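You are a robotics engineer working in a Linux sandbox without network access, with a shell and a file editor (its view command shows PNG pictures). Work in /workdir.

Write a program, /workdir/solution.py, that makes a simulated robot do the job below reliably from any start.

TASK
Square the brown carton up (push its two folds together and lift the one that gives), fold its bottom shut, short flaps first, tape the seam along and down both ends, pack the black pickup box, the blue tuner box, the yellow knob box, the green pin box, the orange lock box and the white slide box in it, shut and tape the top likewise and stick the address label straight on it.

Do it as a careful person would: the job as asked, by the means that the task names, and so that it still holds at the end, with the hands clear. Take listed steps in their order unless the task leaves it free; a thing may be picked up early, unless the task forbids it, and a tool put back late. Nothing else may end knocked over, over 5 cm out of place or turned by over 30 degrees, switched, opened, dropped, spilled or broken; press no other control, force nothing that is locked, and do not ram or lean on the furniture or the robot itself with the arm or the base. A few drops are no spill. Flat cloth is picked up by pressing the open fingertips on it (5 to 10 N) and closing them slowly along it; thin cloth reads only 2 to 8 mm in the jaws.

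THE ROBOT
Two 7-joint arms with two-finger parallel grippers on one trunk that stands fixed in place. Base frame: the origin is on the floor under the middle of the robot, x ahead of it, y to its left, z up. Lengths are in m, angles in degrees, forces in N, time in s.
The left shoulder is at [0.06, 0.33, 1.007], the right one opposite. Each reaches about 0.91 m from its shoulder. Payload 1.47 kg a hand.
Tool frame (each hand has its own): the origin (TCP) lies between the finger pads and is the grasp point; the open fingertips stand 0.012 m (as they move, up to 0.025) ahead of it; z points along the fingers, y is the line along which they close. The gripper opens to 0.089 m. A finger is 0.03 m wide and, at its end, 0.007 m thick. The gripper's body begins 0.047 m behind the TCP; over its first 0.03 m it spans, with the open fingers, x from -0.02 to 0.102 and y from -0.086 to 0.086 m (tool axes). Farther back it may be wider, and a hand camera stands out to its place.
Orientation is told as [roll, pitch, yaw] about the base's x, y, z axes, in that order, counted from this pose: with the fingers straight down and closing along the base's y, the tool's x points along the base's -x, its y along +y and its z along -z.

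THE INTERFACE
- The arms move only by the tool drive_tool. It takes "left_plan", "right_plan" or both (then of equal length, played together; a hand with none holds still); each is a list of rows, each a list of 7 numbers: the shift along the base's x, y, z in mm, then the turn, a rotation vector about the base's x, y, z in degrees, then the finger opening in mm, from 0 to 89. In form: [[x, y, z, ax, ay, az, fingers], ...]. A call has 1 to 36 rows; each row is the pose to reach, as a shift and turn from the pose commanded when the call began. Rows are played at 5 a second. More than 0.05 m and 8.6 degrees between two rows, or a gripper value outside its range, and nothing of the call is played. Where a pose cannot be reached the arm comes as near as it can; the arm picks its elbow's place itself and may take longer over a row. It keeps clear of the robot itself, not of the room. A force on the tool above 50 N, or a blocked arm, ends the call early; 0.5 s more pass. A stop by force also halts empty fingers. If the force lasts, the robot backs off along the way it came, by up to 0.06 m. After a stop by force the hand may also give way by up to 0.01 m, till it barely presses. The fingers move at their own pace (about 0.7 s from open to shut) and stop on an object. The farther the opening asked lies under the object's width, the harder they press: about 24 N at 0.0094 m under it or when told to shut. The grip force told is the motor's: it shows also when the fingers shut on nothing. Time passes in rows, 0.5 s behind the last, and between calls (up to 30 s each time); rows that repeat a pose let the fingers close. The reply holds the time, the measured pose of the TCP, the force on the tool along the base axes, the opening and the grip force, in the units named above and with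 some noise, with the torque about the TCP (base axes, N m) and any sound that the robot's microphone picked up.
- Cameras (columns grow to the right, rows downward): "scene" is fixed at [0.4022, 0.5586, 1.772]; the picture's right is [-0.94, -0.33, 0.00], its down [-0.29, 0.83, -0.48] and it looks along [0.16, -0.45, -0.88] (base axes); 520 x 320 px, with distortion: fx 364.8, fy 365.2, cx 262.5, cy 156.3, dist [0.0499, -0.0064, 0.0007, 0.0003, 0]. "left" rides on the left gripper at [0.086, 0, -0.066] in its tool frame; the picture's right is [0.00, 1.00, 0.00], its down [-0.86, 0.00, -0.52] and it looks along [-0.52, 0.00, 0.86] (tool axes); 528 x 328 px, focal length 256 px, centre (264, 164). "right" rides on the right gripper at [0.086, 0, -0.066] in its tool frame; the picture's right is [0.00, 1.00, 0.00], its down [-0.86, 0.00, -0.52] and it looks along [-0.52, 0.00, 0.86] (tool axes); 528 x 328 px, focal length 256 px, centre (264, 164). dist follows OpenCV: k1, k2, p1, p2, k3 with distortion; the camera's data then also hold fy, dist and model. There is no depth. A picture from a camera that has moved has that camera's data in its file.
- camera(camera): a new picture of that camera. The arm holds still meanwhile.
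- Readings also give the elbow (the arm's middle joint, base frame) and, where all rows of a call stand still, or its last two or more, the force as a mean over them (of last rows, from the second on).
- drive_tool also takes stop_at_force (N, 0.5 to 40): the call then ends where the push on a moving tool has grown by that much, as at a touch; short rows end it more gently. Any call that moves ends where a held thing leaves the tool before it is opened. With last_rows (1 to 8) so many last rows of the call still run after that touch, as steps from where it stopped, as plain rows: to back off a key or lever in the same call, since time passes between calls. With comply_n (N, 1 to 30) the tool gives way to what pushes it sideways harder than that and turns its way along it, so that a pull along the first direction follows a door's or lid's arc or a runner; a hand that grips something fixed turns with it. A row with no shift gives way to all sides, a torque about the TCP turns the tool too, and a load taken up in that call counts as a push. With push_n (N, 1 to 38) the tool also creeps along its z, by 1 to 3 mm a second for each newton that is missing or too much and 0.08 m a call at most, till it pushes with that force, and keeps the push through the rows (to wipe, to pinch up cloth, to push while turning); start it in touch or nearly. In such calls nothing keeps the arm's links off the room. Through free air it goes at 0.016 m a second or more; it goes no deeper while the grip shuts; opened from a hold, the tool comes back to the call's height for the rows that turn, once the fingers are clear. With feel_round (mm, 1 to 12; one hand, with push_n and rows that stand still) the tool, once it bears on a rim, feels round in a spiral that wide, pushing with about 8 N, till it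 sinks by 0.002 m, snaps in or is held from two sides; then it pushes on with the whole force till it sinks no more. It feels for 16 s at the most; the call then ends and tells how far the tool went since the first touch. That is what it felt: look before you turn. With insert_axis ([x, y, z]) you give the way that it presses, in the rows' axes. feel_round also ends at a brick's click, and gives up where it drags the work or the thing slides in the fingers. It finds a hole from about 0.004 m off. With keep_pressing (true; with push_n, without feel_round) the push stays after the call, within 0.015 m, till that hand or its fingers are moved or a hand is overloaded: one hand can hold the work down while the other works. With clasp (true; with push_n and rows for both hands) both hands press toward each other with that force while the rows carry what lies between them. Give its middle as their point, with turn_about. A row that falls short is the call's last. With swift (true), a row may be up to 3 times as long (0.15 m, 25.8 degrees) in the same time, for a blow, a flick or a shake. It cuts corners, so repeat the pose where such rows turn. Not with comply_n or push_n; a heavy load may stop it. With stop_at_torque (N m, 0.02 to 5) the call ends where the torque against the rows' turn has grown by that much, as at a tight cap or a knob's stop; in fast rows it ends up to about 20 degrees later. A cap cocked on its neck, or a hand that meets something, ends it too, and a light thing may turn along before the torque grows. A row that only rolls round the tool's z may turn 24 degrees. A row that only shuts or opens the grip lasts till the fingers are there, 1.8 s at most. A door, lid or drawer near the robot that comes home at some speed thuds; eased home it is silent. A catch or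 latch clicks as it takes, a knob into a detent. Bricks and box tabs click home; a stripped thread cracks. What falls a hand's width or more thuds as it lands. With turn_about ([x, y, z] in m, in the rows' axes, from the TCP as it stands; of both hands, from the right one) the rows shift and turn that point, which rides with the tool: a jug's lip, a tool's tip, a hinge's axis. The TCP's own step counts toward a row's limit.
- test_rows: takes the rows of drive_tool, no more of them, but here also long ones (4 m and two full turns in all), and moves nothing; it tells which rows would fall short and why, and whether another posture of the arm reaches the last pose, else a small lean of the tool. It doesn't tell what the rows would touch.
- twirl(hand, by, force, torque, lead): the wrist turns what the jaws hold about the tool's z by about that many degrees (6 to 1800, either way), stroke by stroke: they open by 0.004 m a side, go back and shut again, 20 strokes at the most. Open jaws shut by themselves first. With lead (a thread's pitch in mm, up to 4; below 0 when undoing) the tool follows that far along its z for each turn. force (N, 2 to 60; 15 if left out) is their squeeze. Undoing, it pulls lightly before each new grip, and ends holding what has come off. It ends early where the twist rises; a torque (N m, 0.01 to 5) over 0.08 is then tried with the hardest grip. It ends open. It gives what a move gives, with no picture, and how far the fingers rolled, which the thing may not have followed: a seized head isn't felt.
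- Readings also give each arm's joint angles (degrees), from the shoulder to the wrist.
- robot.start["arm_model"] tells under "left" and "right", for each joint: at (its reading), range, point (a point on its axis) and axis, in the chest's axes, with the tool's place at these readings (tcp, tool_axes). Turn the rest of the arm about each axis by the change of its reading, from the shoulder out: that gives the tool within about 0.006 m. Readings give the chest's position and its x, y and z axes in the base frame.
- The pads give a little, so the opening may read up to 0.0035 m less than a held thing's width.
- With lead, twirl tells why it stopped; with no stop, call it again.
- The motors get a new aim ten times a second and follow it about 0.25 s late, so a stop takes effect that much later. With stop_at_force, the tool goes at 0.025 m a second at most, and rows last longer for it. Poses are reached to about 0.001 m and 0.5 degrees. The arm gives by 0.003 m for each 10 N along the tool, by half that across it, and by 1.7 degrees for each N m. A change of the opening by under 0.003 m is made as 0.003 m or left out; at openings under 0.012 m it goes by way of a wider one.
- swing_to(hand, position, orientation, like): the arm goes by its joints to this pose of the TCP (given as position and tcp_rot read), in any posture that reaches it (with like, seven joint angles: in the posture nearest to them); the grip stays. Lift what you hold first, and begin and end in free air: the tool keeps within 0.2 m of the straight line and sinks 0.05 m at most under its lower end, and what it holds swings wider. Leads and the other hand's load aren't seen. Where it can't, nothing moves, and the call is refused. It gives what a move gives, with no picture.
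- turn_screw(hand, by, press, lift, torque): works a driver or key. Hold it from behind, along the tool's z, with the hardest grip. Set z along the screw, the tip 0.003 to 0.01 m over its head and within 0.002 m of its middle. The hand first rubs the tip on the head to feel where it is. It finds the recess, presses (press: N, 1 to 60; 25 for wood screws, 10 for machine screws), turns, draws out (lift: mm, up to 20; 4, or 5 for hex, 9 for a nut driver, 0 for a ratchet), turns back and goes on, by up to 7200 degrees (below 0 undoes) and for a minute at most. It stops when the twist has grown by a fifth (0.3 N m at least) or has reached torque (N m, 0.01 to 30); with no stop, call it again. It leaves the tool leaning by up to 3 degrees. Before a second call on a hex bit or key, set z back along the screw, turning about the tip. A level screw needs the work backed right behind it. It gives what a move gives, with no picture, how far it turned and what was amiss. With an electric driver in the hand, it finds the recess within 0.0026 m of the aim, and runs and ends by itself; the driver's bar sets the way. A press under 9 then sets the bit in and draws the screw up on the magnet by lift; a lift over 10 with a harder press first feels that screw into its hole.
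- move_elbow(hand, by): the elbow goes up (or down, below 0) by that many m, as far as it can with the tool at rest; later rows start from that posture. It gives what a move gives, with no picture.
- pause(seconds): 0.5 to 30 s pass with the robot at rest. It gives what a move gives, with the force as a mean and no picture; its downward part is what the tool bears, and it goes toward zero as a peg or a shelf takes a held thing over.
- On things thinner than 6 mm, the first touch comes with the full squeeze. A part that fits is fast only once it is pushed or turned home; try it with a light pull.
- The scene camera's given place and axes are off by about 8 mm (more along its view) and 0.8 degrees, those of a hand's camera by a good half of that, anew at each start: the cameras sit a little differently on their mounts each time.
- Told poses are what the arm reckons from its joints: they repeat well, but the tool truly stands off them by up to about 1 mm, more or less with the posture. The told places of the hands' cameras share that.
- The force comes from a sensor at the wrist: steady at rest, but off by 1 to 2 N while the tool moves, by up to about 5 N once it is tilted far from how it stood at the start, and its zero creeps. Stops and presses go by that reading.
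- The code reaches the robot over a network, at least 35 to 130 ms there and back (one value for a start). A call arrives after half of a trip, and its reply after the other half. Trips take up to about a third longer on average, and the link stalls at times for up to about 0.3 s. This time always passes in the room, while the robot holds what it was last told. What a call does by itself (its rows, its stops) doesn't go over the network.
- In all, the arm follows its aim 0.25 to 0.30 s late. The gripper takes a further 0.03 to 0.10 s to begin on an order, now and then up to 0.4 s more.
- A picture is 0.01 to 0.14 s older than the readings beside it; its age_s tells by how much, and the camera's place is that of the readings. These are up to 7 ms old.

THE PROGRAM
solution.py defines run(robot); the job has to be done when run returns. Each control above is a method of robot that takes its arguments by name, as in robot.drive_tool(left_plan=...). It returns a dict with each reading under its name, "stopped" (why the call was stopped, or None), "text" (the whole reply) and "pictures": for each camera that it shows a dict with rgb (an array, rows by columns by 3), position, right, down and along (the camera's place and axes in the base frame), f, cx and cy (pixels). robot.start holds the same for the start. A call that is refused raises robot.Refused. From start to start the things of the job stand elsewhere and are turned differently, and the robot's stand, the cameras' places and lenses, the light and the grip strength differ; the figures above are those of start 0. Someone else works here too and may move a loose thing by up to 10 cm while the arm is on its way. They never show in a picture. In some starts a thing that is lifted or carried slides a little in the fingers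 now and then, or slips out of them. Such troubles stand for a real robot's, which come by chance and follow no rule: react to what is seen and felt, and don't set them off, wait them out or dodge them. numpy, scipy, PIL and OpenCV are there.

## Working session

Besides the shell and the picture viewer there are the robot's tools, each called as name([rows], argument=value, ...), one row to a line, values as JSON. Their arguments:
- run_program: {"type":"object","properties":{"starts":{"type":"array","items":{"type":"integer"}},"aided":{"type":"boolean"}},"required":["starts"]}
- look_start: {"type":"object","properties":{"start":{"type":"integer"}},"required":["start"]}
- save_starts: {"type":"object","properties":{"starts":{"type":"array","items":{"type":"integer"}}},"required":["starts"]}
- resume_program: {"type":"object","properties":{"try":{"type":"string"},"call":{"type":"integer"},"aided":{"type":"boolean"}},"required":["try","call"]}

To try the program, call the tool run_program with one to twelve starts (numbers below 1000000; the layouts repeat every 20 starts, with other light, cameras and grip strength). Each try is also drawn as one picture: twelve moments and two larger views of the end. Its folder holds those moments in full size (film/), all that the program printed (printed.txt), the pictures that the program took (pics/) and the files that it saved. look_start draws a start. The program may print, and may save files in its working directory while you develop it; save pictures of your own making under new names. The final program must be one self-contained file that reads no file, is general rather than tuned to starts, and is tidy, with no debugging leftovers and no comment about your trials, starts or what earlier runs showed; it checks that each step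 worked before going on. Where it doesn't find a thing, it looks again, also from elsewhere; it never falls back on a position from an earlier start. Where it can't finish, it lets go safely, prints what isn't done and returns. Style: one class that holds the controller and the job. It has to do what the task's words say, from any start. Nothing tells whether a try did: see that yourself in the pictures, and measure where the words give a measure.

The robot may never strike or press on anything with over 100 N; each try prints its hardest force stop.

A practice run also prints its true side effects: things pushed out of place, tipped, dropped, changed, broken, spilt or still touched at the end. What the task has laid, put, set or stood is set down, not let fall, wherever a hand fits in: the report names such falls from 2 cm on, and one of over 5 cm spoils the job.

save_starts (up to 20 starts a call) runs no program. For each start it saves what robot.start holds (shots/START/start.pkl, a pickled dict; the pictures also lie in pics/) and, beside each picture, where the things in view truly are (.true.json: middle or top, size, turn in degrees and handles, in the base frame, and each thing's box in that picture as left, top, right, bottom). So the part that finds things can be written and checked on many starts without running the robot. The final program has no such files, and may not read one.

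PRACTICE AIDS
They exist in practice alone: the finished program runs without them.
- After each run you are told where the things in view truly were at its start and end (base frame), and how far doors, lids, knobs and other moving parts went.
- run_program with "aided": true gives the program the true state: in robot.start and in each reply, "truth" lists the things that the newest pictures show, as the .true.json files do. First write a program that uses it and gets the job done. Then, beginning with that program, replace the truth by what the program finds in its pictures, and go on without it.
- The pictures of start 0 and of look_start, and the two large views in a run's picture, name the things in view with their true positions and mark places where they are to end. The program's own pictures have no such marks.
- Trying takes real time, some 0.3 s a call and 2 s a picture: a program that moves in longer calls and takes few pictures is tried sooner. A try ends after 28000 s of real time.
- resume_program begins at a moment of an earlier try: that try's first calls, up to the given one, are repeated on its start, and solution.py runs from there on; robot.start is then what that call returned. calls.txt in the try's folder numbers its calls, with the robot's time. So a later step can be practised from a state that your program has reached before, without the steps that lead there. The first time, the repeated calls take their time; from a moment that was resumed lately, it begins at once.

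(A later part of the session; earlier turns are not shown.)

```bash
cd /workdir && cat core.py
```

```text
import functools
import math
import re

import cv2
import numpy as np
from scipy.spatial.transform import Rotation

X, Y, Z = np.eye(3)
HANDS = ('left', 'right')
SIDE = {'left': -1, 'right': 1}
TABLE = 0.85

# ---------------------------------------------------------------- geometry

def vec(*parts):
    return np.array(parts, float)


def unit(v):
    return v / np.linalg.norm(v, axis=-1, keepdims=True)


def sind(angle):
    return np.sin(np.radians(angle))


def cosd(angle):
    return np.cos(np.radians(angle))


def level(heading):
    """Level unit vectors of those headings."""
    return np.stack([cosd(heading), sind(heading), np.zeros_like(heading)], -1)


def heading_of(v):
    return math.degrees(math.atan2(v[1], v[0]))


def wrap(angle, period=360):
    return (angle + period / 2) % period - period / 2


def at_height(point, z):
    return vec(point[0], point[1], z)


def turn(axis, angle):
    return Rotation.from_rotvec(unit(axis) * math.radians(angle)).as_matrix()


def turn_between(a, b):
    """Rotation vector, in degrees, that takes the axes a to the axes b."""
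    return np.degrees(Rotation.from_matrix(b @ a.T).as_rotvec())


def frame(z, x):
    """Tool axes with the fingers along z and the camera as far toward x as that allows."""
    z = unit(z)
    x = unit(x - (x @ z) * z)
    return np.column_stack([x, np.cross(z, x), z])


DOWN = frame(-Z, -X)

# A pose is (TCP, tool axes, opening in mm).

def shifted(pose, by):
    return pose[0] + by, pose[1], pose[2]


def opened(pose, opening):
    return pose[0], pose[1], opening


def backed(pose, by):
    return shifted(pose, -by * pose[1][:, 2])


def carried(pose, pivot, rotation, to):
    """The pose after what it holds has turned about pivot, and pivot has gone to another place."""
    return to + rotation @ (pose[0] - pivot), rotation @ pose[1], pose[2]


def between(a, b, share):
    rotation = Rotation.from_rotvec(np.radians(turn_between(a[1], b[1])) * share).as_matrix()
    return a[0] + (b[0] - a[0]) * share, rotation @ a[1], a[2] + (b[2] - a[2]) * share


def subdivide(paths, step, angle):
    """Equally long lists of poses, filled in so that no hand goes or turns more than that at once."""
    rows = {hand: [] for hand in paths}
    for k in range(len(next(iter(paths.values()))) - 1):
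        count = max(math.ceil(max(np.linalg.norm(p[k + 1][0] - p[k][0]) / step,
                                  np.linalg.norm(turn_between(p[k][1], p[k + 1][1])) / angle, 1) - 1e-6)
                    for p in paths.values())
        for hand, p in paths.items():
            rows[hand] += [between(p[k], p[k + 1], i / count) for i in range(1, count + 1)]
    return rows


def tip_lead(opening):
    """How far the fingertips stand ahead of the TCP."""
    return math.sqrt(0.055 ** 2 - (opening / 2000 - 0.009) ** 2) - 0.030


def view_pose(target, distance, azimuth, elevation, roll=0):
    """The pose from which a hand's camera looks down on the target, and sees it clear of the shut fingers."""
    along = cosd(elevation) * level(azimuth) - sind(elevation) * Z
    right = turn(along, roll) @ level(azimuth - 90)
    axes = turn(right, -8) @ np.column_stack([right, np.cross(along, right), along]) @ CAMERA_AXES.T
    return target - distance * along - axes @ CAMERA_AT, axes, 0


def touching(axes, point, normal, opening=0):
    """Pose whose fingertips, centred over the point, just touch the plane there."""
    n = axes.T @ normal
    rim = 0.015 * abs(n[0]) + (0.007 + opening / 2000) * abs(n[1])
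    return point + normal * rim - axes[:, 2] * tip_lead(opening), axes, opening


# ---------------------------------------------------------------- the arms

SHOULDER = {'left': vec(0.06, 0.33, 1.007), 'right': vec(0.06, -0.33, 1.007)}
UPPER_ARM, FOREARM, WRIST_TO_TCP = vec(0.0525, 0, 0.293), vec(-0.0775, 0, 0.3425), vec(-0.076, 0, 0.247)
JOINT_LOW, JOINT_HIGH = vec(-175, -116, -175, -3, -175, -95, -175), vec(175, 118, 175, 181, 175, 178, 175)
FLANGE = np.diag([-1.0, -1.0, 1.0])
SPINE = vec(-0.18, 0, 1), None, vec(0.1, 0, 1)
PEDESTALS = np.array([(*(SHOULDER[hand] - Z * down), 0.095) for hand in HANDS for down in (0, 0.1, 0.2)])
CAMERA_AT = vec(0.086, 0, -0.066)
CAMERA_AXES = np.array([[0, 1, 0], [-0.8563, 0, -0.5165], [-0.5165, 0, 0.8563]]).T

# Balls (x, y, z, radius) that fill the links and the gripper, each in its own axes.
LINK_BALLS = {
    2: [(0, 0, 0, .07), (0, 0, .08, .055), (0, 0, .15, .052), (.02, 0, .22, .052)],
    3: [(0, .04, 0, .056), (0, -.04, 0, .056), (-.05, 0, .07, .055), (-.0775, 0, .14, .048),
        (-.0775, 0, .21, .046), (-.0775, 0, .28, .046)],
    5: [(0, .03, 0, .05), (0, -.03, 0, .05), (-.076, 0, 0, .046), (-.076, 0, .05, .045), (-.076, 0, .1, .042)],
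}
BODY_BALLS = [(0, 0, -.115, .04), (0, .026, -.075, .028), (0, -.026, -.075, .028), (-.035, 0, -.1, .023),
              (-.047, 0, -.085, .012),
              (.092, 0, -.083, .024), (.075, 0, -.115, .014), (.055, 0, -.14, .014)]


def spin(axis, angles):
    """Rotation matrices about the base's y (1) or z (2), one for each angle in radians."""
    i, j = ((2, 0), (0, 1))[axis - 1]
    m = np.zeros(np.shape(angles) + (3, 3))
    m[..., axis, axis] = 1
    m[..., i, i] = m[..., j, j] = np.cos(angles)
    m[..., j, i] = np.sin(angles)
    m[..., i, j] = -m[..., j, i]
    return m


def joint_signs(hand):
    return np.array([SIDE[hand], 1] * 3 + [SIDE[hand]])


def chain(hand, q):
    """For postures q (n x 7): each joint's place and the axes of the link after it, the TCP and the tool's axes."""
    angles = np.radians(q * joint_signs(hand))
    axes, links = np.eye(3), []
    for k in range(7):
        axes = axes @ spin(2 - k % 2, angles[:, k])
        links.append(axes)
    shoulder = np.tile(SHOULDER[hand], (len(q), 1))
    elbow = shoulder + links[2] @ UPPER_ARM
    wrist = elbow + links[3] @ FOREARM
    tcp = wrist + links[5] @ WRIST_TO_TCP
    return [shoulder] * 3 + [elbow, wrist, wrist, tcp], links, tcp, links[6] @ FLANGE


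def postures(hand, pose, step=6):
    """All postures that reach the pose, in steps of the last joint."""
    last = np.radians(np.arange(-168, 169, step)).repeat(2)
    branch = np.tile([1, -1], len(last) // 2)
    hand_axes = pose[1] @ FLANGE @ spin(2, -last)
    to_wrist = pose[0] - hand_axes @ WRIST_TO_TCP - SHOULDER[hand]
    upper, fore = np.linalg.norm(UPPER_ARM), np.linalg.norm(FOREARM)
    bend = ((to_wrist ** 2).sum(1) - upper ** 2 - fore ** 2) / (2 * upper * fore)
    elbow = math.atan2(*UPPER_ARM[::2]) - math.atan2(*FOREARM[::2]) + np.arccos(np.clip(bend, -1, 1))
    line, fore_axis = unit(UPPER_ARM + spin(1, elbow) @ FOREARM), spin(1, elbow)[:, :, 2]
    aim, pitch_axis = unit(to_wrist), hand_axes[:, :, 1]
    across = aim - (aim * pitch_axis).sum(1, keepdims=True) * pitch_axis
    share = (line * fore_axis).sum(1) / np.linalg.norm(across, axis=1)
    forearm = (share[:, None] * unit(across)
               + (branch * np.sqrt(np.clip(1 - share ** 2, 0, 1)))[:, None] * np.cross(pitch_axis, unit(across)))

    def triad(a, b):
        c = unit(np.cross(a, b) + 1e-12)
        return np.stack([a, c, np.cross(a, c)], -1)

    arm = triad(aim, forearm) @ triad(line, fore_axis).transpose(0, 2, 1)
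    rest = (arm @ spin(1, elbow)).transpose(0, 2, 1) @ hand_axes
    q = np.degrees(np.stack([np.arctan2(arm[:, 1, 2], arm[:, 0, 2]), np.arccos(np.clip(arm[:, 2, 2], -1, 1)),
                             np.arctan2(arm[:, 2, 1], -arm[:, 2, 0]), elbow, np.arctan2(-rest[:, 0, 1], rest[:, 1, 1]),
                             np.arctan2(-rest[:, 2, 0], rest[:, 2, 2]), last], 1))[(abs(bend) < 1) & (abs(share) < 1)]
    q = np.vstack([q, wrap(q * [1, -1, 1, 1, 1, 1, 1] + [180, 0, 180, 0, 0, 0, 0])]) * joint_signs(hand)
    return q[(joint_room(q) > 5) & (abs(q[:, [0, 2]]).max(1) < 135)]


def joint_room(q):
    return np.minimum(q - JOINT_LOW, JOINT_HIGH - q).min(-1)


def jacobian(hand, places, links, tcp):
    """How the tool shifts and, weighted with a lever of 0.2 m, turns with each joint (n x 7 x 6)."""
    pivots = np.stack([links[k][:, :, 2 - k % 2] for k in range(7)], 1) * joint_signs(hand)[:, None]
    return np.concatenate([np.cross(pivots, tcp[:, None] - np.stack(places, 1)), 0.2 * pivots], 2)


def follow(hand, q, poses):
    """The postures (poses x n x 7) that the robot's least-motion rule runs through, and how far each run falls short."""
    run, short = [q], np.zeros(len(q))
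    for a, b in zip(poses, poses[1:]):
        for target, axes, _ in subdivide({hand: [a, b]}, 0.025, 7)[hand] + [b]:
            places, links, tcp, tool = chain(hand, q)
            rates = jacobian(hand, places, links, tcp)
            error = np.hstack([target - tcp, 0.1 * np.cross(tool, axes, axis=-2).sum(2)])
            change = np.degrees(rates @ np.linalg.solve(rates.transpose(0, 2, 1) @ rates + 2e-5 * np.eye(6), error[:, :, None]))[:, :, 0]
            q = q + np.clip(change, -25, 25)
        short = np.maximum(short, np.linalg.norm(b[0] - chain(hand, q)[2], axis=1))
        run.append(q)
    return np.array(run), short


def balls(hand, q, opening):
    """Balls (n x m x 4) that fill the arm, the gripper and, as the last two, the fingertips."""
    places, links, tcp, tool = chain(hand, q)
    half, tip = opening / 2000, tip_lead(opening)
    fingers = [(0, side * (half + out), tip - back, radius)
               for out, back, radius in ((.025, .06, .022), (.006, .033, .015), (.001, .011, .011)) for side in (1, -1)]
    parts = [(places[k], links[k], LINK_BALLS[k]) for k in LINK_BALLS] + [(tcp, tool, BODY_BALLS + fingers)]
    centres = [origin[:, None] + np.array(part)[:, :3] @ axes.transpose(0, 2, 1) for origin, axes, part in parts]
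    radii = np.array([ball[3] for _, _, part in parts for ball in part])
    return np.concatenate([np.concatenate(centres, 1), np.broadcast_to(radii[:, None], (len(q), len(radii), 1))], 2)


def ball_gap(a, b):
    apart = np.linalg.norm(a[..., :, None, :3] - b[..., None, :, :3], axis=-1)
    return (apart - a[..., :, None, 3] - b[..., None, :, 3]).min((-1, -2))


def block_gap(some_balls, block):
    """Least room between the balls and a block, given as centre, heading (None for an upright drum) and half sizes."""
    centre, heading, half = block
    out = abs((some_balls[..., :3] - centre) @ turn(Z, heading or 0))
    if heading is None:
        out = np.stack([np.hypot(out[..., 0], out[..., 1]) - half[0], out[..., 2] - half[2]], -1)
    else:
        out = out - half
    distance = np.linalg.norm(np.maximum(out, 0), axis=-1) + np.minimum(out.max(-1), 0)
    return (distance - some_balls[..., 3]).min(-1)


def shortfall(room, wanted):
    """Cost that is 0 with the wanted room, 1 with half of it and 4 with none."""
    return 4 * np.clip(1 - room / wanted, 0, None) ** 2


def strain(hand, q):
    """How awkward the postures are: near a joint's end or a singularity, or with the elbow in or down."""
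    places, links, tcp, _ = chain(hand, q)
    freedom = np.linalg.svd(jacobian(hand, places, links, tcp), compute_uv=False)[:, -1]
    aim, elbow = unit(places[4] - places[0]), places[3] - places[0]
    up = unit(Z - aim * aim[:, 2:])
    swivel = np.degrees(np.arctan2((elbow * np.cross(aim, up)).sum(1) * SIDE[hand], (elbow * up).sum(1)))
    return (2 * shortfall(joint_room(q) - 3, 24) + 2 * shortfall(q[:, 3] - 25, 24) + shortfall(165 - q[:, 3], 16)
            + shortfall(freedom, 0.05) + shortfall(elbow[:, 0] + 0.32, 0.18) + ((swivel - 25) / 70) ** 2 + (q[:, 4] / 200) ** 2)


class Core:
    """Motion layer."""

    def __init__(self, robot):
        self.robot = robot
        self.reply = robot.start if 'left_position' in robot.start else robot.pause(seconds=0.5)
        self.aim = {hand: self.measured(hand) for hand in HANDS}
        self.busy = {}
        self.barred = []
        self.random = np.random.default_rng(0)
        self.blocks = {}

    # ------------------------------------------------------------ readings

    def measured(self, hand):
        axes = Rotation.from_euler('xyz', self.reply[hand + '_tcp_rot'], degrees=True).as_matrix() @ DOWN
        return vec(*self.reply[hand + '_position']), axes, min(89.0, self.width(hand))

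    def width(self, hand):
        return 1000 * self.reply[hand + '_grip_width']

    def force(self, hand):
        return vec(*self.reply[hand + '_ft_force'])

    def joints(self, hand):
        return vec(*self.reply[hand + '_joint angles'])

    def resync(self, hand):
        self.aim[hand] = opened(self.measured(hand), self.aim[hand][2])

    # ------------------------------------------------------------ straight moves

    def play(self, paths, step=0.04, angle=8.0, rest=0, loose=False, **options):
        """Drives the hands through their poses together.

        Tells whether it ended early: by a stop that was asked for or, if loose, at the end of an arm's reach."""
        rows = subdivide({hand: [self.aim[hand]] + list(p) for hand, p in paths.items()}, step, angle)
        rows = {hand: r + r[-1:] * rest for hand, r in rows.items()}
        while len(next(iter(rows.values()))):
            self.reply = self.robot.drive_tool(**options, **{
                hand + '_plan': [[*map(float, (p - self.aim[hand][0]) * 1000),
                                  *map(float, turn_between(self.aim[hand][1], axes)), float(opening)]
                                 for p, axes, opening in r[:36]] for hand, r in rows.items()})
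            why, text = self.reply['stopped'], self.reply['text']
            short = re.search(r'row (\d+): [^)]*short by ([\d.]+) m and ([\d.]+)', text)
            done = int(re.search(r'stopped in row (\d+)', text).group(1)) if why else int(short.group(1)) if short else 36
            for hand, r in rows.items():
                self.aim[hand] = r[:done][-1]
            if why or short:
                for hand in rows:
                    self.resync(hand)
                if why and 'left the tool' in why:
                    print('   stop:', why, self.busy, [self.width(hand) for hand in HANDS])
                    if not self.still_held():
                        raise RuntimeError('a thing slipped out of the fingers')
                    rows = subdivide({hand: [self.aim[hand]] + r[done - 1:] for hand, r in rows.items()}, step, angle)
                    continue
                if (why and 'as much as was asked' in why) or (short and loose):
                    return True
                raise RuntimeError(f'a move ended early ({why or short.group(0)})')
            rows = {hand: r[36:] for hand, r in rows.items()}
        return False

    def go(self, hand, *poses, **options):
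        return self.play({hand: poses}, **options)

    def shift(self, hand, by, **options):
        return self.go(hand, shifted(self.aim[hand], by), **options)

    def grip(self, hand, opening):
        self.aim[hand] = opened(self.aim[hand], opening)
        self.go(hand, self.aim[hand], rest=4)

    def wait(self, seconds):
        self.reply = self.robot.pause(seconds=seconds)

    def hold(self, hand, opening, least, most, what):
        """Closes the fingers on a thing whose width lies between least and most."""
        self.grip(hand, opening)
        if not least < self.width(hand) < most:
            self.grip(hand, min(most + 20, 89))
            raise RuntimeError(f'{what} is not between the fingers {self.width(hand)}')
        self.busy[hand] = (opening + self.width(hand)) / 2

    def release(self, opening, *hands):
        for hand in hands:
            self.busy.pop(hand, None)
        self.play({hand: [opened(self.aim[hand], opening)] for hand in hands}, rest=4)

    def still_held(self):
        """Whether all that was held still is."""
        if self.busy:
            self.wait(1)
        lost = [hand for hand, least in self.busy.items() if self.width(hand) < least]
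        for hand in lost:
            del self.busy[hand]
        return not lost

    # ------------------------------------------------------------ planning

    def body(self, hand, q=None, opening=None):
        q = self.joints(hand)[None] if q is None else q
        return balls(hand, q, self.aim[hand][2] if opening is None else opening)

    def room(self, shapes, touched=()):
        """Room that an arm's balls (poses x ... x 4) have to the trunk and to the things on the table.

        touched tells for some things from which pose on they do not count."""
        room = np.min([ball_gap(shapes[..., 10:, :], PEDESTALS), block_gap(shapes, SPINE),
                       (shapes[..., 8:-2, 2] - shapes[..., 8:-2, 3]).min(-1) - TABLE], 0)
        for name, block in self.blocks.items():
            count = 2 * touched[name] if name in touched else len(room)
            room[:count] = np.minimum(room[:count], block_gap(shapes[:count, ..., 4:, :], block))
        return room

    def is_barred(self, hand, q):
        """Which of the postures are like one that the robot has just refused."""
        return np.any([0 * q[:, 0]] + [abs(q - barred).max(1) < 15 for which, barred in self.barred if which == hand], 0)

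    def rate(self, hand, path, touched):
        """The best few ways in which the arm can play the path, each as cost, first posture and balls on the way."""
        poses = [path[0]] + [between(a, b, share) for a, b in zip(path, path[1:]) for share in (0.5, 1)]
        q = postures(hand, poses[0])
        if not len(q):
            return []
        q = q[np.argsort(strain(hand, q))[:50 if len(path) < 8 else 120:2]]
        run, short = follow(hand, q, poses)
        strides = [3 + np.linalg.norm(b[0] - a[0]) / 0.004 + np.linalg.norm(turn_between(a[1], b[1])) for a, b in zip(poses, poses[1:])]
        haste = (abs(np.diff(run, axis=0)).max(2) / np.reshape(strides, (-1, 1))).max(0, initial=0)
        shapes = np.array([self.body(hand, r, pose[2]) for r, pose in zip(run, poses)])
        cost = (strain(hand, run.reshape(-1, 7)).reshape(run.shape[:2]).max(0) + 2000 * np.clip(short - 0.001, 0, None)
                + 2 * shortfall(self.room(shapes, touched).min(0), 0.012) + 4 * np.clip(haste - 1.2, 0, None)
                + abs(q - self.joints(hand)).max(1) / 600 + abs(q - self.home(hand))[:, :3].max(1) / 300 + 8 * self.is_barred(hand, q))
        return [(cost[k], q[k], shapes[:, k]) for k in np.argsort(cost)[:6:2]]

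    def choose(self, path, options, **touched):
        """Cost, option and first posture for each hand in options, such that path(hand, option) suits the arms best.

        Earlier options are preferred. A hand without options stays where it is or, if it is free, goes home."""
        found = {}
        for hand in HANDS:
            found[hand] = [] if hand in options else [(0, None, None, self.body(hand))]
            if hand not in options and hand not in self.busy:
                found[hand].append((0.1, None, self.home(hand), self.body(hand, self.home(hand)[None])))
            for rank, option in enumerate(options.get(hand, ())):
                found[hand] += [(cost + rank / max(10, len(options[hand])), option, q, shapes)
                                for cost, q, shapes in self.rate(hand, path(hand, option), touched)]
            found[hand] = sorted(found[hand], key=lambda way: way[0])[:14]
        best = 1e6, None, None
        for left in found['left']:
            for right in found['right']:
                if left[0] + right[0] < best[0]:
                    gap = ball_gap(left[3], right[3]).min()
                    cost = left[0] + right[0] + 2 * shortfall(gap, 0.03) + 0.2 * shortfall(gap, 0.08)
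                    if cost < best[0]:
                        ways = {'left': left, 'right': right}
                        best = (cost, {hand: ways[hand][1] for hand in options},
                                {hand: way[2] for hand, way in ways.items() if way[2] is not None})
                        self.note = f'L {left[0]:.1f} R {right[0]:.1f} gap {1000 * gap:.0f}'
        return best

    def enter(self, path, options, **touched):
        """Chooses among the options and brings the hands to the first poses of their paths."""
        self.barred = []
        for _ in range(4):
            cost, chosen, starts = self.choose(path, options, **touched)
            if cost < 40 and self.travel(starts):
                self.play({hand: path(hand, option)[:1] for hand, option in chosen.items()}, rest=3)
                return chosen
        raise RuntimeError('the arms cannot reach the work')

    @staticmethod
    @functools.cache
    def home(hand):
        pose = vec(0.3, -0.5 * SIDE[hand], 1.2), turn(Z, -160 * SIDE[hand]) @ DOWN, 0
        q = postures(hand, pose)
        return q[strain(hand, q).argmin()]

    def raised(self, hand, q, by):
        """The posture nearest to q with the tool moved up and toward the shoulder."""
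        _, _, tcp, tool = chain(hand, q[None])
        shift = by * (Z + 0.4 * unit(at_height(SHOULDER[hand] - tcp[0], 0)))
        return follow(hand, q[None], [(tcp[0], tool[0], 0), (tcp[0] + shift, tool[0], 0)])[0][-1, 0]

    def route(self, hand, a, b, other):
        """The postures of a way from a to b past the other arm's balls, and how much room it lacks."""
        up_a, up_b, home = self.raised(hand, a, 0.12), self.raised(hand, b, 0.12), self.home(hand)
        ways = [[a, b], [a, up_a, b], [a, up_b, b], [a, up_a, up_b, b], [a, up_a, home, up_b, b]]
        vias = (up_a + up_b) / 2 + self.random.normal(0, 25, (150, 7))
        for via in vias[np.argsort(strain(hand, vias) + 2 * chain(hand, vias)[3][:, 2, 2])[:60]]:
            ways.append([a, up_a, via, up_b, b] if len(ways) % 2 else [a, (a + up_a) / 2, via, b])
        best = None
        for stops in ways:
            legs = [np.linspace(p, q, 4 * math.ceil(abs(q - p).max() / 36 + 1e-6) + 1)[1:] for p, q in zip(stops, stops[1:])]
            way = np.vstack([a] + legs)
            shapes = self.body(hand, way)
            things = self.room(shapes)
            lack = (joint_room(way[1:]).min() < 3) + 0.02 * self.is_barred(hand, way[4::4]).sum()
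            from_ends = np.linalg.norm(shapes[:, -1, :3] - shapes[[0, -1], None, -1, :3], axis=-1)
            for room, wanted in ((things, 0.03), (ball_gap(shapes, other), 0.05)):
                needed = np.minimum((room[[0, -1], None] - 0.003 + 0.15 * from_ends).min(0), wanted)
                lack += max(0, (needed - room).max())
            if best is None or lack < best[1] - 0.002:
                best = way[4::4], lack
            if lack < 0.002:
                break
        return best

    def ways_to(self, goals):
        """The arms' ways to the postures, one arm after the other; if need be, one of them first goes home."""
        hands, best = list(goals), None
        moves = [[(hand, goals[hand]) for hand in order] for order in (hands, hands[::-1])[:len(hands)]]
        for steps in moves + [[(hand, self.home(hand))] + order for order in moves for hand in HANDS
                              if hand != order[0][0] and (hand in goals or hand not in self.busy)]:
            now, ways = {hand: self.joints(hand) for hand in HANDS}, []
            for hand, goal in steps:
                other = HANDS[hand == 'left']
                if abs(goal - now[hand]).max() > 1:
                    ways.append((hand, *self.route(hand, now[hand], goal, self.body(other, now[other][None]))))
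                now[hand] = goal
            lack = sum(way[2] for way in ways)
            if best is None or lack < best[0] - 0.002:
                best = lack, ways
            if lack < 0.004:
                break
        if best[0] > 0.004:
            print(f'   travel lacks {1000 * best[0]:.0f} mm')
        return [(hand, q) for hand, way, _ in best[1] for q in way]

    def travel(self, goals):
        """Takes the arms through free air to the postures. Tells whether the robot found a way."""
        for _ in range(3):
            try:
                for hand, q in self.ways_to(goals):
                    self.swing(hand, q)
                return True
            except self.robot.Refused as refusal:
                print('   refused', hand, q.round(), refusal)
                self.barred.append((hand, q))
        return False

    def swing(self, hand, q):
        _, _, tcp, tool = chain(hand, q[None])
        angles = Rotation.from_matrix(tool[0] @ DOWN).as_euler('xyz', degrees=True)
        self.reply = self.robot.swing_to(hand=hand, position=tcp[0].tolist(), orientation=angles.tolist(), like=q.tolist())
        self.resync(hand)
        if self.reply['stopped']:
            raise RuntimeError(f"a swing ended early ({self.reply['stopped']})")
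        if abs(self.joints(hand) - q)[[1, 3, 4, 5, 6]].max() > 8:
            print('   posture asked', q.round(), 'got', self.joints(hand).round())

    def park(self, *hands):
        self.travel({hand: self.home(hand) for hand in hands})
```

```bash
cd /workdir && sed -n 1,470p job.py
```

```text
from eyes import *

FOLD = HALF_LENGTH + HALF_WIDTH - CARD
# How the hands stand at the folds (offset along the fold, lean), and how high and slanted the right one holds its fold.
STANCES = {'left': [(-0.01, lean) for lean in (0, 12, 24)], 'right': [(-0.01, 0)]}
HOLDS = [(0.0065, 8), (0.002, 1), (0.008, 8), (0.003, -6)]
# How the left hand takes the carton by a long flap: offset along it, slant, and the camera's side.
PINCHES = [(offset, slant, 1) for offset in (-0.045, -0.07) for slant in (30, 40, 20, 50)]
STRIP, LABEL_SPOT = 0.02, vec(0, -0.03, SHUT)

ROLLER, ROLLER_RADIUS = vec(0.140, -0.049, 0), 0.012
# Where the roller's axle passes the carton: beyond its ends, over its top, and at the tape's tails.
END, TOP, TAIL, MIDWAY = OUTER[0] + ROLLER_RADIUS + 0.002, SHUT + ROLLER_RADIUS + 0.005, SHUT - 0.054, -0.015
GUN_HULL = np.vstack([(HANDLE + GUN_EDGES[1]) * [1, 1, side] for side in (1, -1)])
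GUN_BLOCKS = {'handle': ((-0.08, -0.019, 0), 0, (0.068, 0.011, 0.017)), 'roll': ((0.038, 0.007, 0), None, (0.053, 0, 0.029)),
              'nose': ((0.09, -0.035, 0), 0, (0.063, 0.027, 0.029))}
AT_THE_GUN = dict.fromkeys([*GUN_BLOCKS, 'clutter'], 0)


class Job(Eyes):

    # ------------------------------------------------------------ the carton

    def __init__(self, robot):
        super().__init__(robot)
        self.cameras = self.gun_place = self.seat = None
        self.doubted = np.zeros(3)
        self.turning, self.fallen = [], set()

    def steps(self):
        def shut(end):
            return [(f'fold the short {end} flaps', self.fold_short_flaps), (f'fold the long {end} flaps', self.fold_long_flaps),
                    (f'tape the {end} from one end', self.tape_half), ('put the tape gun back', self.put_gun_back),
                    *[('give the carton a quarter turn', functools.partial(self.turn_carton, quarter)) for quarter in (1, 0)],
                    (f'tape the {end} from the other end', self.tape_half), ('put the tape gun back', self.put_gun_back)]

        return [('find the things', self.survey), ('square the carton up', self.square_up), ('stand it up', self.stand_up),
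                *shut('bottom'), ('lay it on its side', self.lay_on_side), ('set it upright', self.set_upright),
                ('spread its flaps', self.spread_flaps), *[(f'pack the {name} box', functools.partial(self.pack, name)) for name in BOXES],
                *shut('top'), ('stick the label on', self.stick_label), ('smooth the label', self.smooth_label)]

    def run(self, first=0):
        steps = self.steps()
        for k, (what, step) in list(enumerate(steps))[first:]:
            if not self.insist(what, step):
                print('Not done:', ', '.join(what for what, _ in steps[k:]))
                break
        self.insist('clear the hands', self.finish)

    def insist(self, what, step):
        """Does the step, and after a mishap begins it again with a new look. Tells whether it got done."""
        for attempt in range(4):
            try:
                if attempt:
                    self.recover()
                step()
                return True
            except (RuntimeError, self.robot.Refused) as mishap:
                print(f'Could not {what}: {mishap}')
        return False

    def confirm(self, name, place, seen):
        """Stops the step if a thing isn't seen at its place, unless a new look has just found it there again."""
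        if not seen and np.linalg.norm(place - self.doubted) > 0.005:
            self.doubted = place
            raise RuntimeError(f'{name} is not where it was')

    def recover(self):
        self.free_hands()
        if 'carton' in self.blocks:
            self.see_carton()

    def free_hands(self):
        """Sets down what the hands carry, and takes them off the work."""
        for hand in HANDS:
            self.resync(hand)
        self.still_held()
        self.lay_gun_down()
        carrying = list(self.busy)
        if carrying:
            self.play({hand: [shifted(self.aim[hand], -0.2 * Z)] for hand in carrying}, step=0.006, stop_at_force=4, loose=True)
            self.let_go(*carrying)
        for hand in HANDS:
            if self.aim[hand][0][2] < TABLE + 0.3:
                self.go(hand, backed(self.aim[hand], 0.03), shifted(backed(self.aim[hand], 0.03), 0.07 * Z), step=0.015, loose=True)

    def finish(self):
        self.free_hands()
        self.put_gun_back()
        self.park(*HANDS)

    def survey(self):
        """Finds the things of the job, and chooses the place to work on the carton."""
        def found(name, find, target, reach):
            first = find(pictures, target, reach)
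            return self.search(name, lambda others, _: find(others, target, reach), target) if first is None else first

        self.blocks = {'bench': (vec(0.9, 0, TABLE), 0, vec(0.65, 1.0, 0.25))}
        pictures = self.calibrate(self.survey_pictures())
        del self.blocks['bench']
        self.set_label(found('the label', self.find_label, vec(0.7, -0.05, TABLE), (0.22, 0.3)))
        label = self.label
        self.blocks['leaflet'] = at_height(label + vec(0.16, 0.24, 0), TABLE + 0.1), 0, vec(0.06, 0.13, 0.125)
        self.blocks['clutter'] = at_height(label + 0.35 * X, TABLE + 0.05), 0, vec(0.3, 0.7, 0.05)
        self.set_gun(found('the tape gun', self.find_gun, at_height(label + vec(-0.13, -0.4, 0), TABLE), (0.3, 0.35)))
        self.set_carton(found('the carton', lambda others, target, reach: self.find_carton(others, [vec(*target[:2], -72, 2, 0, 0, 0, 0, 1, 0)], reach),
                              at_height(label + vec(-0.18, -0.17, 0), TABLE), 0.12))
        for name in BOXES:
            self.blocks[name] = found(f'the {name} box', functools.partial(self.find_box, name), at_height(label + vec(-0.17, 0.17, 0), TABLE), (0.19, 0.33))
        footprints = [corners(centre[None], turn(Z, heading)[None], half[None])
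                      for centre, heading, half in (self.blocks[name] for name in (*BOXES, 'carton'))]
        self.bare_table = cv2.convexHull(np.float32(footprints).reshape(-1, 3)[:, :2].copy())
        spot = at_height(label + vec(np.interp(label[0], [0.62, 0.82], [-0.17, -0.225]), -0.135, 0), 0)
        self.work_place = spot, np.interp(label[0], [0.62, 0.8], [-72, -57])

    def set_label(self, label):
        self.label, self.label_axes = label[0], turn(Z, label[1])
        self.blocks['feeder'] = at_height(self.label + 0.053 * self.label_axes[:, 0], TABLE + 0.041), label[1], vec(0.06, 0.06, 0.041)

    def set_carton(self, state):
        """Notes how the carton stands, and the room that it takes."""
        self.state, self.heading, self.shear, self.lying = state, state[2], state[3], state[8]
        self.along, self.across = level(self.heading), level(self.heading + 90)
        centres, axes, halves = carton_slabs(state[None])
        self.panels = centres[0], axes[0], halves
        self.middle, points = centres[0, :4].mean(0), corners(*self.panels)
        self.blocks['carton'] = bounding_block(points[[0, 1, 2, 3, 8, 9, 10, 11]], self.heading)
        self.blocks['flaps'] = bounding_block(points[4:8], self.heading)

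    def changed(self, **changes):
        """The carton's state with those changes."""
        state = self.state.copy()
        for name, value in changes.items():
            state[STATE[name]] = value[:2] if name == 'place' else value
        return state

    def see_carton(self, **changes):
        """Looks for the carton, expecting it as last seen but for the changes, or as before or after a turn."""
        def find(pictures, reach):
            self.watch_boxes(pictures)
            return self.find_carton(pictures, self.turning or [self.state], reach)

        self.set_carton(self.changed(**changes))
        self.set_carton(self.search('the carton', find, self.middle + 0.03 * Z * (not self.lying)))
        self.turning = []

    def see_box(self, name):
        place = self.blocks[name][0]
        self.blocks[name] = self.search(f'the {name} box', lambda pictures, reach: self.find_box(name, pictures, place, (reach, reach)), place)

    def best_hand(self, path, options, **touched):
        """The lowest cost at which one of the hands can play its path alone, and that hand."""
        return min((self.choose(path, {hand: options[hand]}, **touched)[0], hand) for hand in HANDS)

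    def approach(self, path, options, **touched):
        """Brings the hands to the first poses of their paths at the carton, and makes sure that it is still there."""
        chosen = self.enter(path, options, carton=0, flaps=0, **touched)
        self.confirm('the carton', self.middle, self.carton_is_there())
        return chosen

    def on_carton(self, along, across, up):
        return self.middle + along * self.along + across * self.across + up * Z

    def both(self, pose, values, **options):
        """Plays pose(hand, value) for the values with both hands."""
        return self.play({hand: [pose(hand, value) for value in values] for hand in HANDS}, **options)

    def fold_pose(self, hand, stance, hold, angle=2, squeeze=0.0, up=0.0):
        """Shut fingers against a fold of the lying carton while its walls stand at that angle."""
        (offset, lean), (height, slant) = stance, hold
        height, slant = np.interp(angle, [16, 45], [height, 0]), np.interp(angle, [16, 45], [slant, 0])
        u, a, low = self.along, self.across, TABLE - self.middle[2]
        tilt, lift = np.interp(angle, [35, 85], [2, 52]), np.interp(angle, [45, 85], [0, 0.012])
        if hand == 'left':
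            axes = frame(sind(tilt) * u + cosd(tilt) * (sind(lean) * a - cosd(lean) * Z), u)
            corner = self.on_carton(squeeze - FOLD - 0.03 * cosd(tilt), offset, low + 0.0015 + lift + 0.007 * sind(lean))
        else:
            axes = frame(-sind(slant) * u - cosd(slant) * Z, -u)
            rise = angle - math.degrees(math.asin((0.03 * (sind(tilt) - sind(2)) + lift) / 0.21))
            corner = self.on_carton(FOLD - 0.14 * (1 - cosd(rise)) - squeeze, offset,
                                    low + height - 0.08 * max(squeeze, 0) + 0.14 * (sind(rise) - sind(2)))
        tip = corner - SIDE[hand] * 0.015 * axes[:, 0]
        return tip + up * Z - axes[:, 2] * tip_lead(0), axes, 0

    def squaring_path(self, hand, stance):
        return ([self.fold_pose(hand, stance, HOLDS[0], 2, squeeze, up) for squeeze, up in ((-0.008, 0.06), (-0.008, 0))]
                + [self.fold_pose(hand, stance, HOLDS[0], angle) for angle in (35, 60, 85, 105, 70, 40)])

    def make_room(self):
        """Slides the flat carton, if need be, to where the fingers fit in beside both of its folds."""
        start = self.state
        others = [block for name, block in self.blocks.items() if name not in ('carton', 'flaps')]
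        outline = np.array([(x, y, 0, 0) for x in np.linspace(-FOLD, FOLD, 24) for y in np.linspace(-OPEN, OPEN, 16)])
        fingers = np.array([(side * (FOLD + out), -0.01, 0.015, 0.02) for side in (1, -1) for out in (0.01, 0.025)])

        def room(shape, state):
            placed = np.column_stack([at_height(state, TABLE + 0.01) + shape[:, :3] @ turn(Z, state[2]).T, shape[:, 3]])
            return min(block_gap(placed, block) for block in others)

        def cost(move):
            state = start + move
            return (shortfall(room(fingers, state), 0.02) + shortfall(room(outline, state), 0.012)
                    + np.hypot(*move[:2]) / 0.08 + abs(move[2]) / 40 + 0.8 * move.any())

        moves = [np.pad(vec(x / 100, y / 100, angle), (0, 7)) for x in range(-4, 5) for y in range(-4, 7) for angle in range(-20, 21, 5)]
        ways = []
        for move in sorted(moves, key=cost)[:20]:
            if ways and cost(move) + 0.9 > min(way[0] for way in ways):
                break
            self.set_carton(start + move)
            squaring = self.choose(self.squaring_path, STANCES, carton=0, flaps=0)[0]
            self.set_carton(self.half_open())
            ways.append((cost(move) + (squaring + self.choose(self.raising_path, {'left': PINCHES}, carton=0, flaps=0)[0]) / 3, move))
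        self.set_carton(start)
        move = min(ways, key=lambda way: way[0])[1]
        print('   room', len(ways), round(min(c for c, _ in ways), 1), (move[:3] * [1000, 1000, 1]).round(), room(fingers, start).round(3))
        if move.any():
            self.slide(at_height(start + move, self.middle[2]), move[2])

    def slide(self, to, angle):
        """Draws the flat carton over the table under the open fingertips."""
        def path(hand, option):
            press = touching(frame(-Z, option * self.across), self.on_carton(0.02, 0, 0.006), Z, 70)
            end = carried(press, self.middle, turn(Z, angle), to)
            return [shifted(press, 0.05 * Z), press, end, shifted(end, 0.05 * Z)]

        _, hand = self.best_hand(path, dict.fromkeys(HANDS, [1, -1]), carton=0, flaps=0)
        _, press, end, clear = path(hand, self.approach(path, {hand: [1, -1]})[hand])
        unloaded = self.force(hand)
        self.go(hand, shifted(press, 0.002 * Z), step=0.01)
        depth = self.press(hand, -Z, 9, unloaded, 0.0004)
        self.go(hand, shifted(end, (0.002 - depth) * Z), step=0.004, angle=1.5, rest=2)
        self.go(hand, clear, step=0.015)
        self.see_carton(place=to, heading=self.heading + angle)

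    def half_open(self):
        """The state in which the flat carton comes to rest once its creases have been bent."""
        return self.changed(place=self.on_carton(-HALF_WIDTH * (1 - cosd(40)), 0, 0), shear=36)

    def square_up(self):
        """Pushes the folds together, lifts the right one and bends the creases past square."""
        def move(stops, **options):
            self.both(lambda hand, stop: self.fold_pose(hand, stance, hold, *stop), stops, **options)

        self.see_carton()
        if self.shear > 22:
            return
        self.make_room()
        stance = self.approach(self.squaring_path, STANCES)['left']
        for hold in HOLDS:
            squeeze = self.prise(move)
            if squeeze:
                break
        else:
            raise RuntimeError('the carton does not open')
        self.turning = [self.state, self.half_open()]
        move([(angle, np.interp(angle, [16, 40, 85], [squeeze, 0.007, 0])) for angle in (18, 21, *range(25, 106, 5))])
        self.wait(6)
        move([(angle,) for angle in range(100, 34, -5)] + [(35, -0.01), (35, -0.01, 0.1)])
        self.set_carton(self.half_open())
        self.see_carton()
        if self.shear < 22:
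            raise RuntimeError('the carton has fallen flat again')

    def prise(self, move):
        """Squeezes the flat carton and lifts one fold a little. Tells the squeeze if that has opened it, else lets go."""
        def span():
            tips = [self.measured(hand)[0] + tip_lead(0) * self.measured(hand)[1][:, 2] for hand in HANDS]
            return np.linalg.norm(tips[1] - tips[0])

        move([(2, -0.008, 0.012), (2, -0.008, 0.002)], step=0.02, rest=1)
        unloaded, squeeze = self.force('right'), 0
        move([(2, 0)], step=0.003)
        while (push := (self.force('right') - unloaded) @ self.along) < 30 and squeeze < 0.04:
            squeeze += (34 - push) * 0.00055
            move([(2, squeeze)], step=0.004, rest=1)
        flat = span()
        move([(angle, squeeze) for angle in (4, 6, 8, 10, 12, 14, 16)], rest=1)
        print(f'   square squeeze {1000*squeeze:.0f} push {push:.0f} -> {(self.force("right") - unloaded) @ self.along:.0f} shrink {1000*(flat-span()):.1f}')
        if flat - span() > 0.0016 and (self.force('right') - unloaded) @ self.along > 12:
            return squeeze
        move([(angle, squeeze) for angle in (12, 8, 4, 2)] + [(2, -0.008, 0.002)], step=0.008)
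        return None

    def pinch_upright(self, option, shear, to, heading):
        """Poses that pinch the carton's upper or far long flap and hold it upright with its middle at to."""
        offset, slant, camera = option
        back, out = (Z, -self.across) if self.lying else (self.across, Z)
        axes = frame(sind(slant) * self.along - cosd(slant) * out, camera * self.along)
        depth = np.interp(abs(slant), [40, 50], [0.015, 0.003])
        pinch = self.on_carton(offset + HALF_WIDTH * cosd(shear), 0, 0) + HALF_WIDTH * sind(shear) * back + (OPEN - depth) * out, axes, 0
        poses = [shifted(backed(opened(pinch, 50), 0.07), 0.02 * Z), opened(pinch, 50), pinch]
        high = at_height(self.middle, TABLE + 0.135)
        for share in np.linspace(0, 1, 5):
            rotation = turn(Z, share * (heading - self.heading)) @ turn(self.along, -90 * share * self.lying)
            poses.append(carried(pinch, self.middle, rotation, high + share * (to - high)))
        return poses

    def half_side(self, angle):
        """From the middle of the carton at the work place to the middle of its far wall, when sheared to that angle."""
        return HALF_WIDTH * level(self.work_place[1] + angle)

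    def sprung_shear(self):
        """Once it no longer bears its own weight, the lying carton springs open a little more."""
        return min(self.shear + 14 * self.lying, 90)

    def raising_path(self, hand, option):
        (spot, heading), shear, sprung = self.work_place, self.shear - 3 * self.lying, self.half_side(self.sprung_shear())
        poses = self.pinch_upright(option, shear, at_height(spot, TABLE + OPEN + 0.02) + sprung - self.half_side(shear), heading)
        return poses + [shifted(poses[-1], self.half_side(135) - sprung)]

    def stand_up(self):
        """Stands the half-open carton on its top flaps, and bends its creases past square so that it stays square."""
        (spot, heading), sprung, side = self.work_place, self.sprung_shear(), self.half_side
        standing, u = self.changed(place=spot, heading=heading, shear=sprung, lying=False), level(heading)

        def right_path(hand, option):
            offset, tilt, camera = option
            axes = frame(-cosd(tilt) * Z - sind(tilt) * u, camera * u)
            pinch = at_height(spot + offset * u, TABLE + 2 * OPEN + 0.005), axes, 0
            return [backed(opened(shifted(pinch, -side(sprung)), 54), 0.07)] + [shifted(pinch, -side(angle)) for angle in (sprung, 135)]

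        self.clear_place(carton_block(standing))
        poses = self.raising_path('left', self.approach(self.raising_path, {'left': PINCHES})['left'])
        self.go('left', poses[1], step=0.02)
        self.pinch('left')
        self.turning = [self.state, standing]
        self.go('left', *poses[3:-1], step=0.025, angle=6)
        self.set_carton(standing)
        options = [(offset, tilt, camera) for offset in (0.05, 0.06) for camera in (1, -1) for tilt in (20, 30, 10, 0)]
        option = self.enter(right_path, {'right': options}, carton=0, flaps=0)['right']
        self.go('right', opened(right_path('right', option)[1], 54), step=0.02)
        self.pinch('right')
        held = dict(self.aim)

        def pose(hand, angle):
            return shifted(held[hand], -SIDE[hand] * (side(angle) - side(sprung)))

        self.turning = [standing, self.changed(shear=88)]
        self.both(pose, np.linspace(sprung, 135, 19)[1:])
        self.wait(6)
        self.both(pose, np.linspace(135, 90, 10)[1:])
        self.both(lambda hand, down: shifted(pose(hand, 90), -down * Z), [0.012, 0.028], step=0.006, stop_at_force=4)
        self.let_go(*HANDS)
        self.see_carton(shear=88)
        if self.lying or abs(self.shear - 90) > 7:
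            raise RuntimeError('the carton does not stand square')

    def pinch(self, hand):
        self.hold(hand, 0, 1.5, 7, 'the flap')

    def let_go(self, *hands):
        self.release(30, *hands)
        self.play({hand: [backed(self.aim[hand], 0.07)] for hand in hands}, step=0.02, loose=True)

    def fold_short_flaps(self):
        """Folds both short flaps in at once, and far past flat, since they spring back."""
        def pose(hand, option, angle, up=0.0):
            tilt, lean, camera = option
            inward = -SIDE[hand] * self.along
            axes = frame(sind(tilt) * inward + sind(lean) * self.across - Z, camera * self.along)
            flap, normal = sind(angle) * inward + cosd(angle) * Z, sind(angle) * Z - cosd(angle) * inward
            point = self.on_carton(0, 0.001 * lean, SHORT_HINGE) - HALF_LENGTH * inward + np.interp(angle, [0, 90], [0.045, 0.036]) * flap
            return shifted(touching(axes, point + CARD / 2 * normal, normal), up * Z)

        def path(hand, option):
            return [pose(hand, option, -18, 0.06)] + [pose(hand, option, angle) for angle in (-15, 45, 100, 150)]

        chosen = self.approach(path, {'left': [(tilt, lean, camera) for tilt, lean in ((21, 0), (30, 0), (30, 12)) for camera in (1, -1)],
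                                      'right': [(tilt, lean, 1) for tilt, lean in ((21, 0), (10, 0), (0, 0), (0, 12))]})
        self.both(lambda hand, angle: pose(hand, chosen[hand], angle), range(-15, 151, 5)[::3])
        self.wait(10)
        self.both(lambda hand, angle: pose(hand, chosen[hand], angle), range(140, 59, -10))
        self.both(lambda hand, up: pose(hand, chosen[hand], 60, up), [0.08])
        self.see_carton(short=85)
        if min(self.state[4:6]) < 65:
            raise RuntimeError('a short flap has sprung back')

    def long_flap_pose(self, hand, option, angle, face, up=0.0):
        """Shut fingers against the outer (1) or inner (-1) face of a long flap; the left hand has the far one."""
        offset, tilt, camera = option
        inward = SIDE[hand] * self.across
        if hand == 'left':
            axes, lean, half = frame(sind(tilt) * self.along - cosd(tilt) * Z, camera * self.across), 0, 0.015
        else:
            axes, lean, half = frame(sind(tilt) * self.across - cosd(tilt) * Z, camera * self.along), -tilt, 0.007
        slope = angle if (angle - lean) * face > 0 else lean
        normal = face * (sind(slope) * Z - cosd(slope) * inward)
        edge = self.on_carton(offset, 0, LONG_HINGE) - HALF_WIDTH * inward + FLAP * (sind(angle) * inward + cosd(angle) * Z)
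        depth = 0.02 + half * abs(sind(slope - lean))
        return shifted(touching(axes, edge - depth * (sind(slope) * inward + cosd(slope) * Z) + CARD / 2 * normal, normal), up * Z)

    def bend_long_flaps(self, first, last, rest, hold):
        """Pushes both long flaps from the first angle to the last at once, and lets them back to about rest."""
        face = np.sign(last - first)

        def path(hand, option):
            return ([self.long_flap_pose(hand, option, first, face, 0.06)]
                    + [self.long_flap_pose(hand, option, angle, face) for angle in np.linspace(first, last, 4)])

        def pose(hand, angle, up=0.0):
            return self.long_flap_pose(hand, chosen[hand], angle, face, up)

        chosen = self.approach(path, {'left': [(-0.03, tilt, camera) for tilt in (30, 40, 20) for camera in (1, -1)],
                                      'right': [(-0.03, tilt, camera) for tilt in (35, 25) for camera in (1, -1)]})
        self.both(pose, np.linspace(first, last, 20), step=0.02)
        self.wait(hold)
        self.both(pose, np.linspace(last, rest, 8)[1:])
        self.both(lambda hand, up: pose(hand, rest, up), [0.07])
        self.see_carton(long=0.55 * last)

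    def fold_long_flaps(self):
        self.bend_long_flaps(min(self.state[6:8]) - 15, 96, 40, 3)
        if min(self.state[6:8]) < 25:
            raise RuntimeError('a long flap still stands up')

    def spread_flaps(self):
        self.bend_long_flaps(max(*self.state[6:8], 0) + 10, -85, -30, 8)
        if max(self.state[6:8]) > -25:
            raise RuntimeError('a long flap is still in the way')

    # ------------------------------------------------------------ the tape

    def press(self, hand, direction, force, unloaded, give):
        """Goes on along direction, by give per missing newton, until the hand pushes with that force. Tells how far."""
        gone, before = 0, math.inf
        for _ in range(12):
            missing = force + (self.force(hand) - unloaded) @ direction
            if abs(missing) < 0.17 * force:
                return gone
            yielding = 0.7 * before < missing < 0.5 * force and before > 0
            by = np.clip(missing * give * (2.5 if yielding else 1), -0.005, 0.005)
            if abs(gone + by) > 0.035:
                break
            self.shift(hand, by * direction, rest=1)
            gone, before = gone + by, missing
        raise RuntimeError('the hand finds nothing to press on')

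    def set_gun(self, gun):
        """Notes where the tape gun lies, as centre and heading, and the room that it takes."""
        self.gun = gun
        for name, (centre, heading, half) in GUN_BLOCKS.items():
            self.blocks[name] = gun[0] + turn(Z, gun[1]) @ centre, heading if heading is None else gun[1], vec(*half)

    def see_gun(self):
        place = self.gun[0]
        self.set_gun(self.search('the tape gun', lambda pictures, reach: self.find_gun(pictures, place, (reach + 0.1,) * 2), place, ['right']))

    def gun_grasp(self, tilt=42, camera=1):
        """The pose that takes the lying gun by its handle. At the usual tilt, the handle's end comes to rest on the gripper."""
        centre, heading = self.gun
        nose = level(heading)
        return centre + turn(Z, heading) @ vec(-0.052, -0.019, 0.001), frame(sind(tilt) * nose - cosd(tilt) * Z, camera * nose), 45

    def roller_pose(self, along, up):
        """The right hand's pose with the gun nose down, and its roller there over the carton's seam."""
        axes = np.column_stack([-Z, self.along, -self.across])
        return self.on_carton(along, 0, up) + axes @ (self.seat[0] - ROLLER), axes @ self.seat[1], 0

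    def gun_route(self):
        """Poses that take the gun from its place to the carton's seam, so low that a fall would do little harm."""
        centre, heading = self.gun
        lying, upright = (centre + turn(Z, heading) @ self.seat[0], turn(Z, heading) @ self.seat[1], 0), self.roller_pose(END + 0.02, TAIL)
        fingers = lying[1][:, 2] + upright[1][:, 2]
        half_way = (lying[0] + upright[0]) / 2, frame(fingers, np.cross(fingers, Z)), 0
        poses = [lying] + [between(a, b, share) for a, b in ((lying, half_way), (half_way, upright)) for share in (0.25, 0.5, 0.75, 1)]
        hull = (GUN_HULL - self.seat[0]) @ self.seat[1]
        return ([(at_height(tcp, TABLE + 0.02 - (hull @ axes[2]).min()), axes, 0) for tcp, axes, _ in poses]
                + [self.roller_pose(along, TOP + 0.012) for along in (END + 0.02, MIDWAY)])
```

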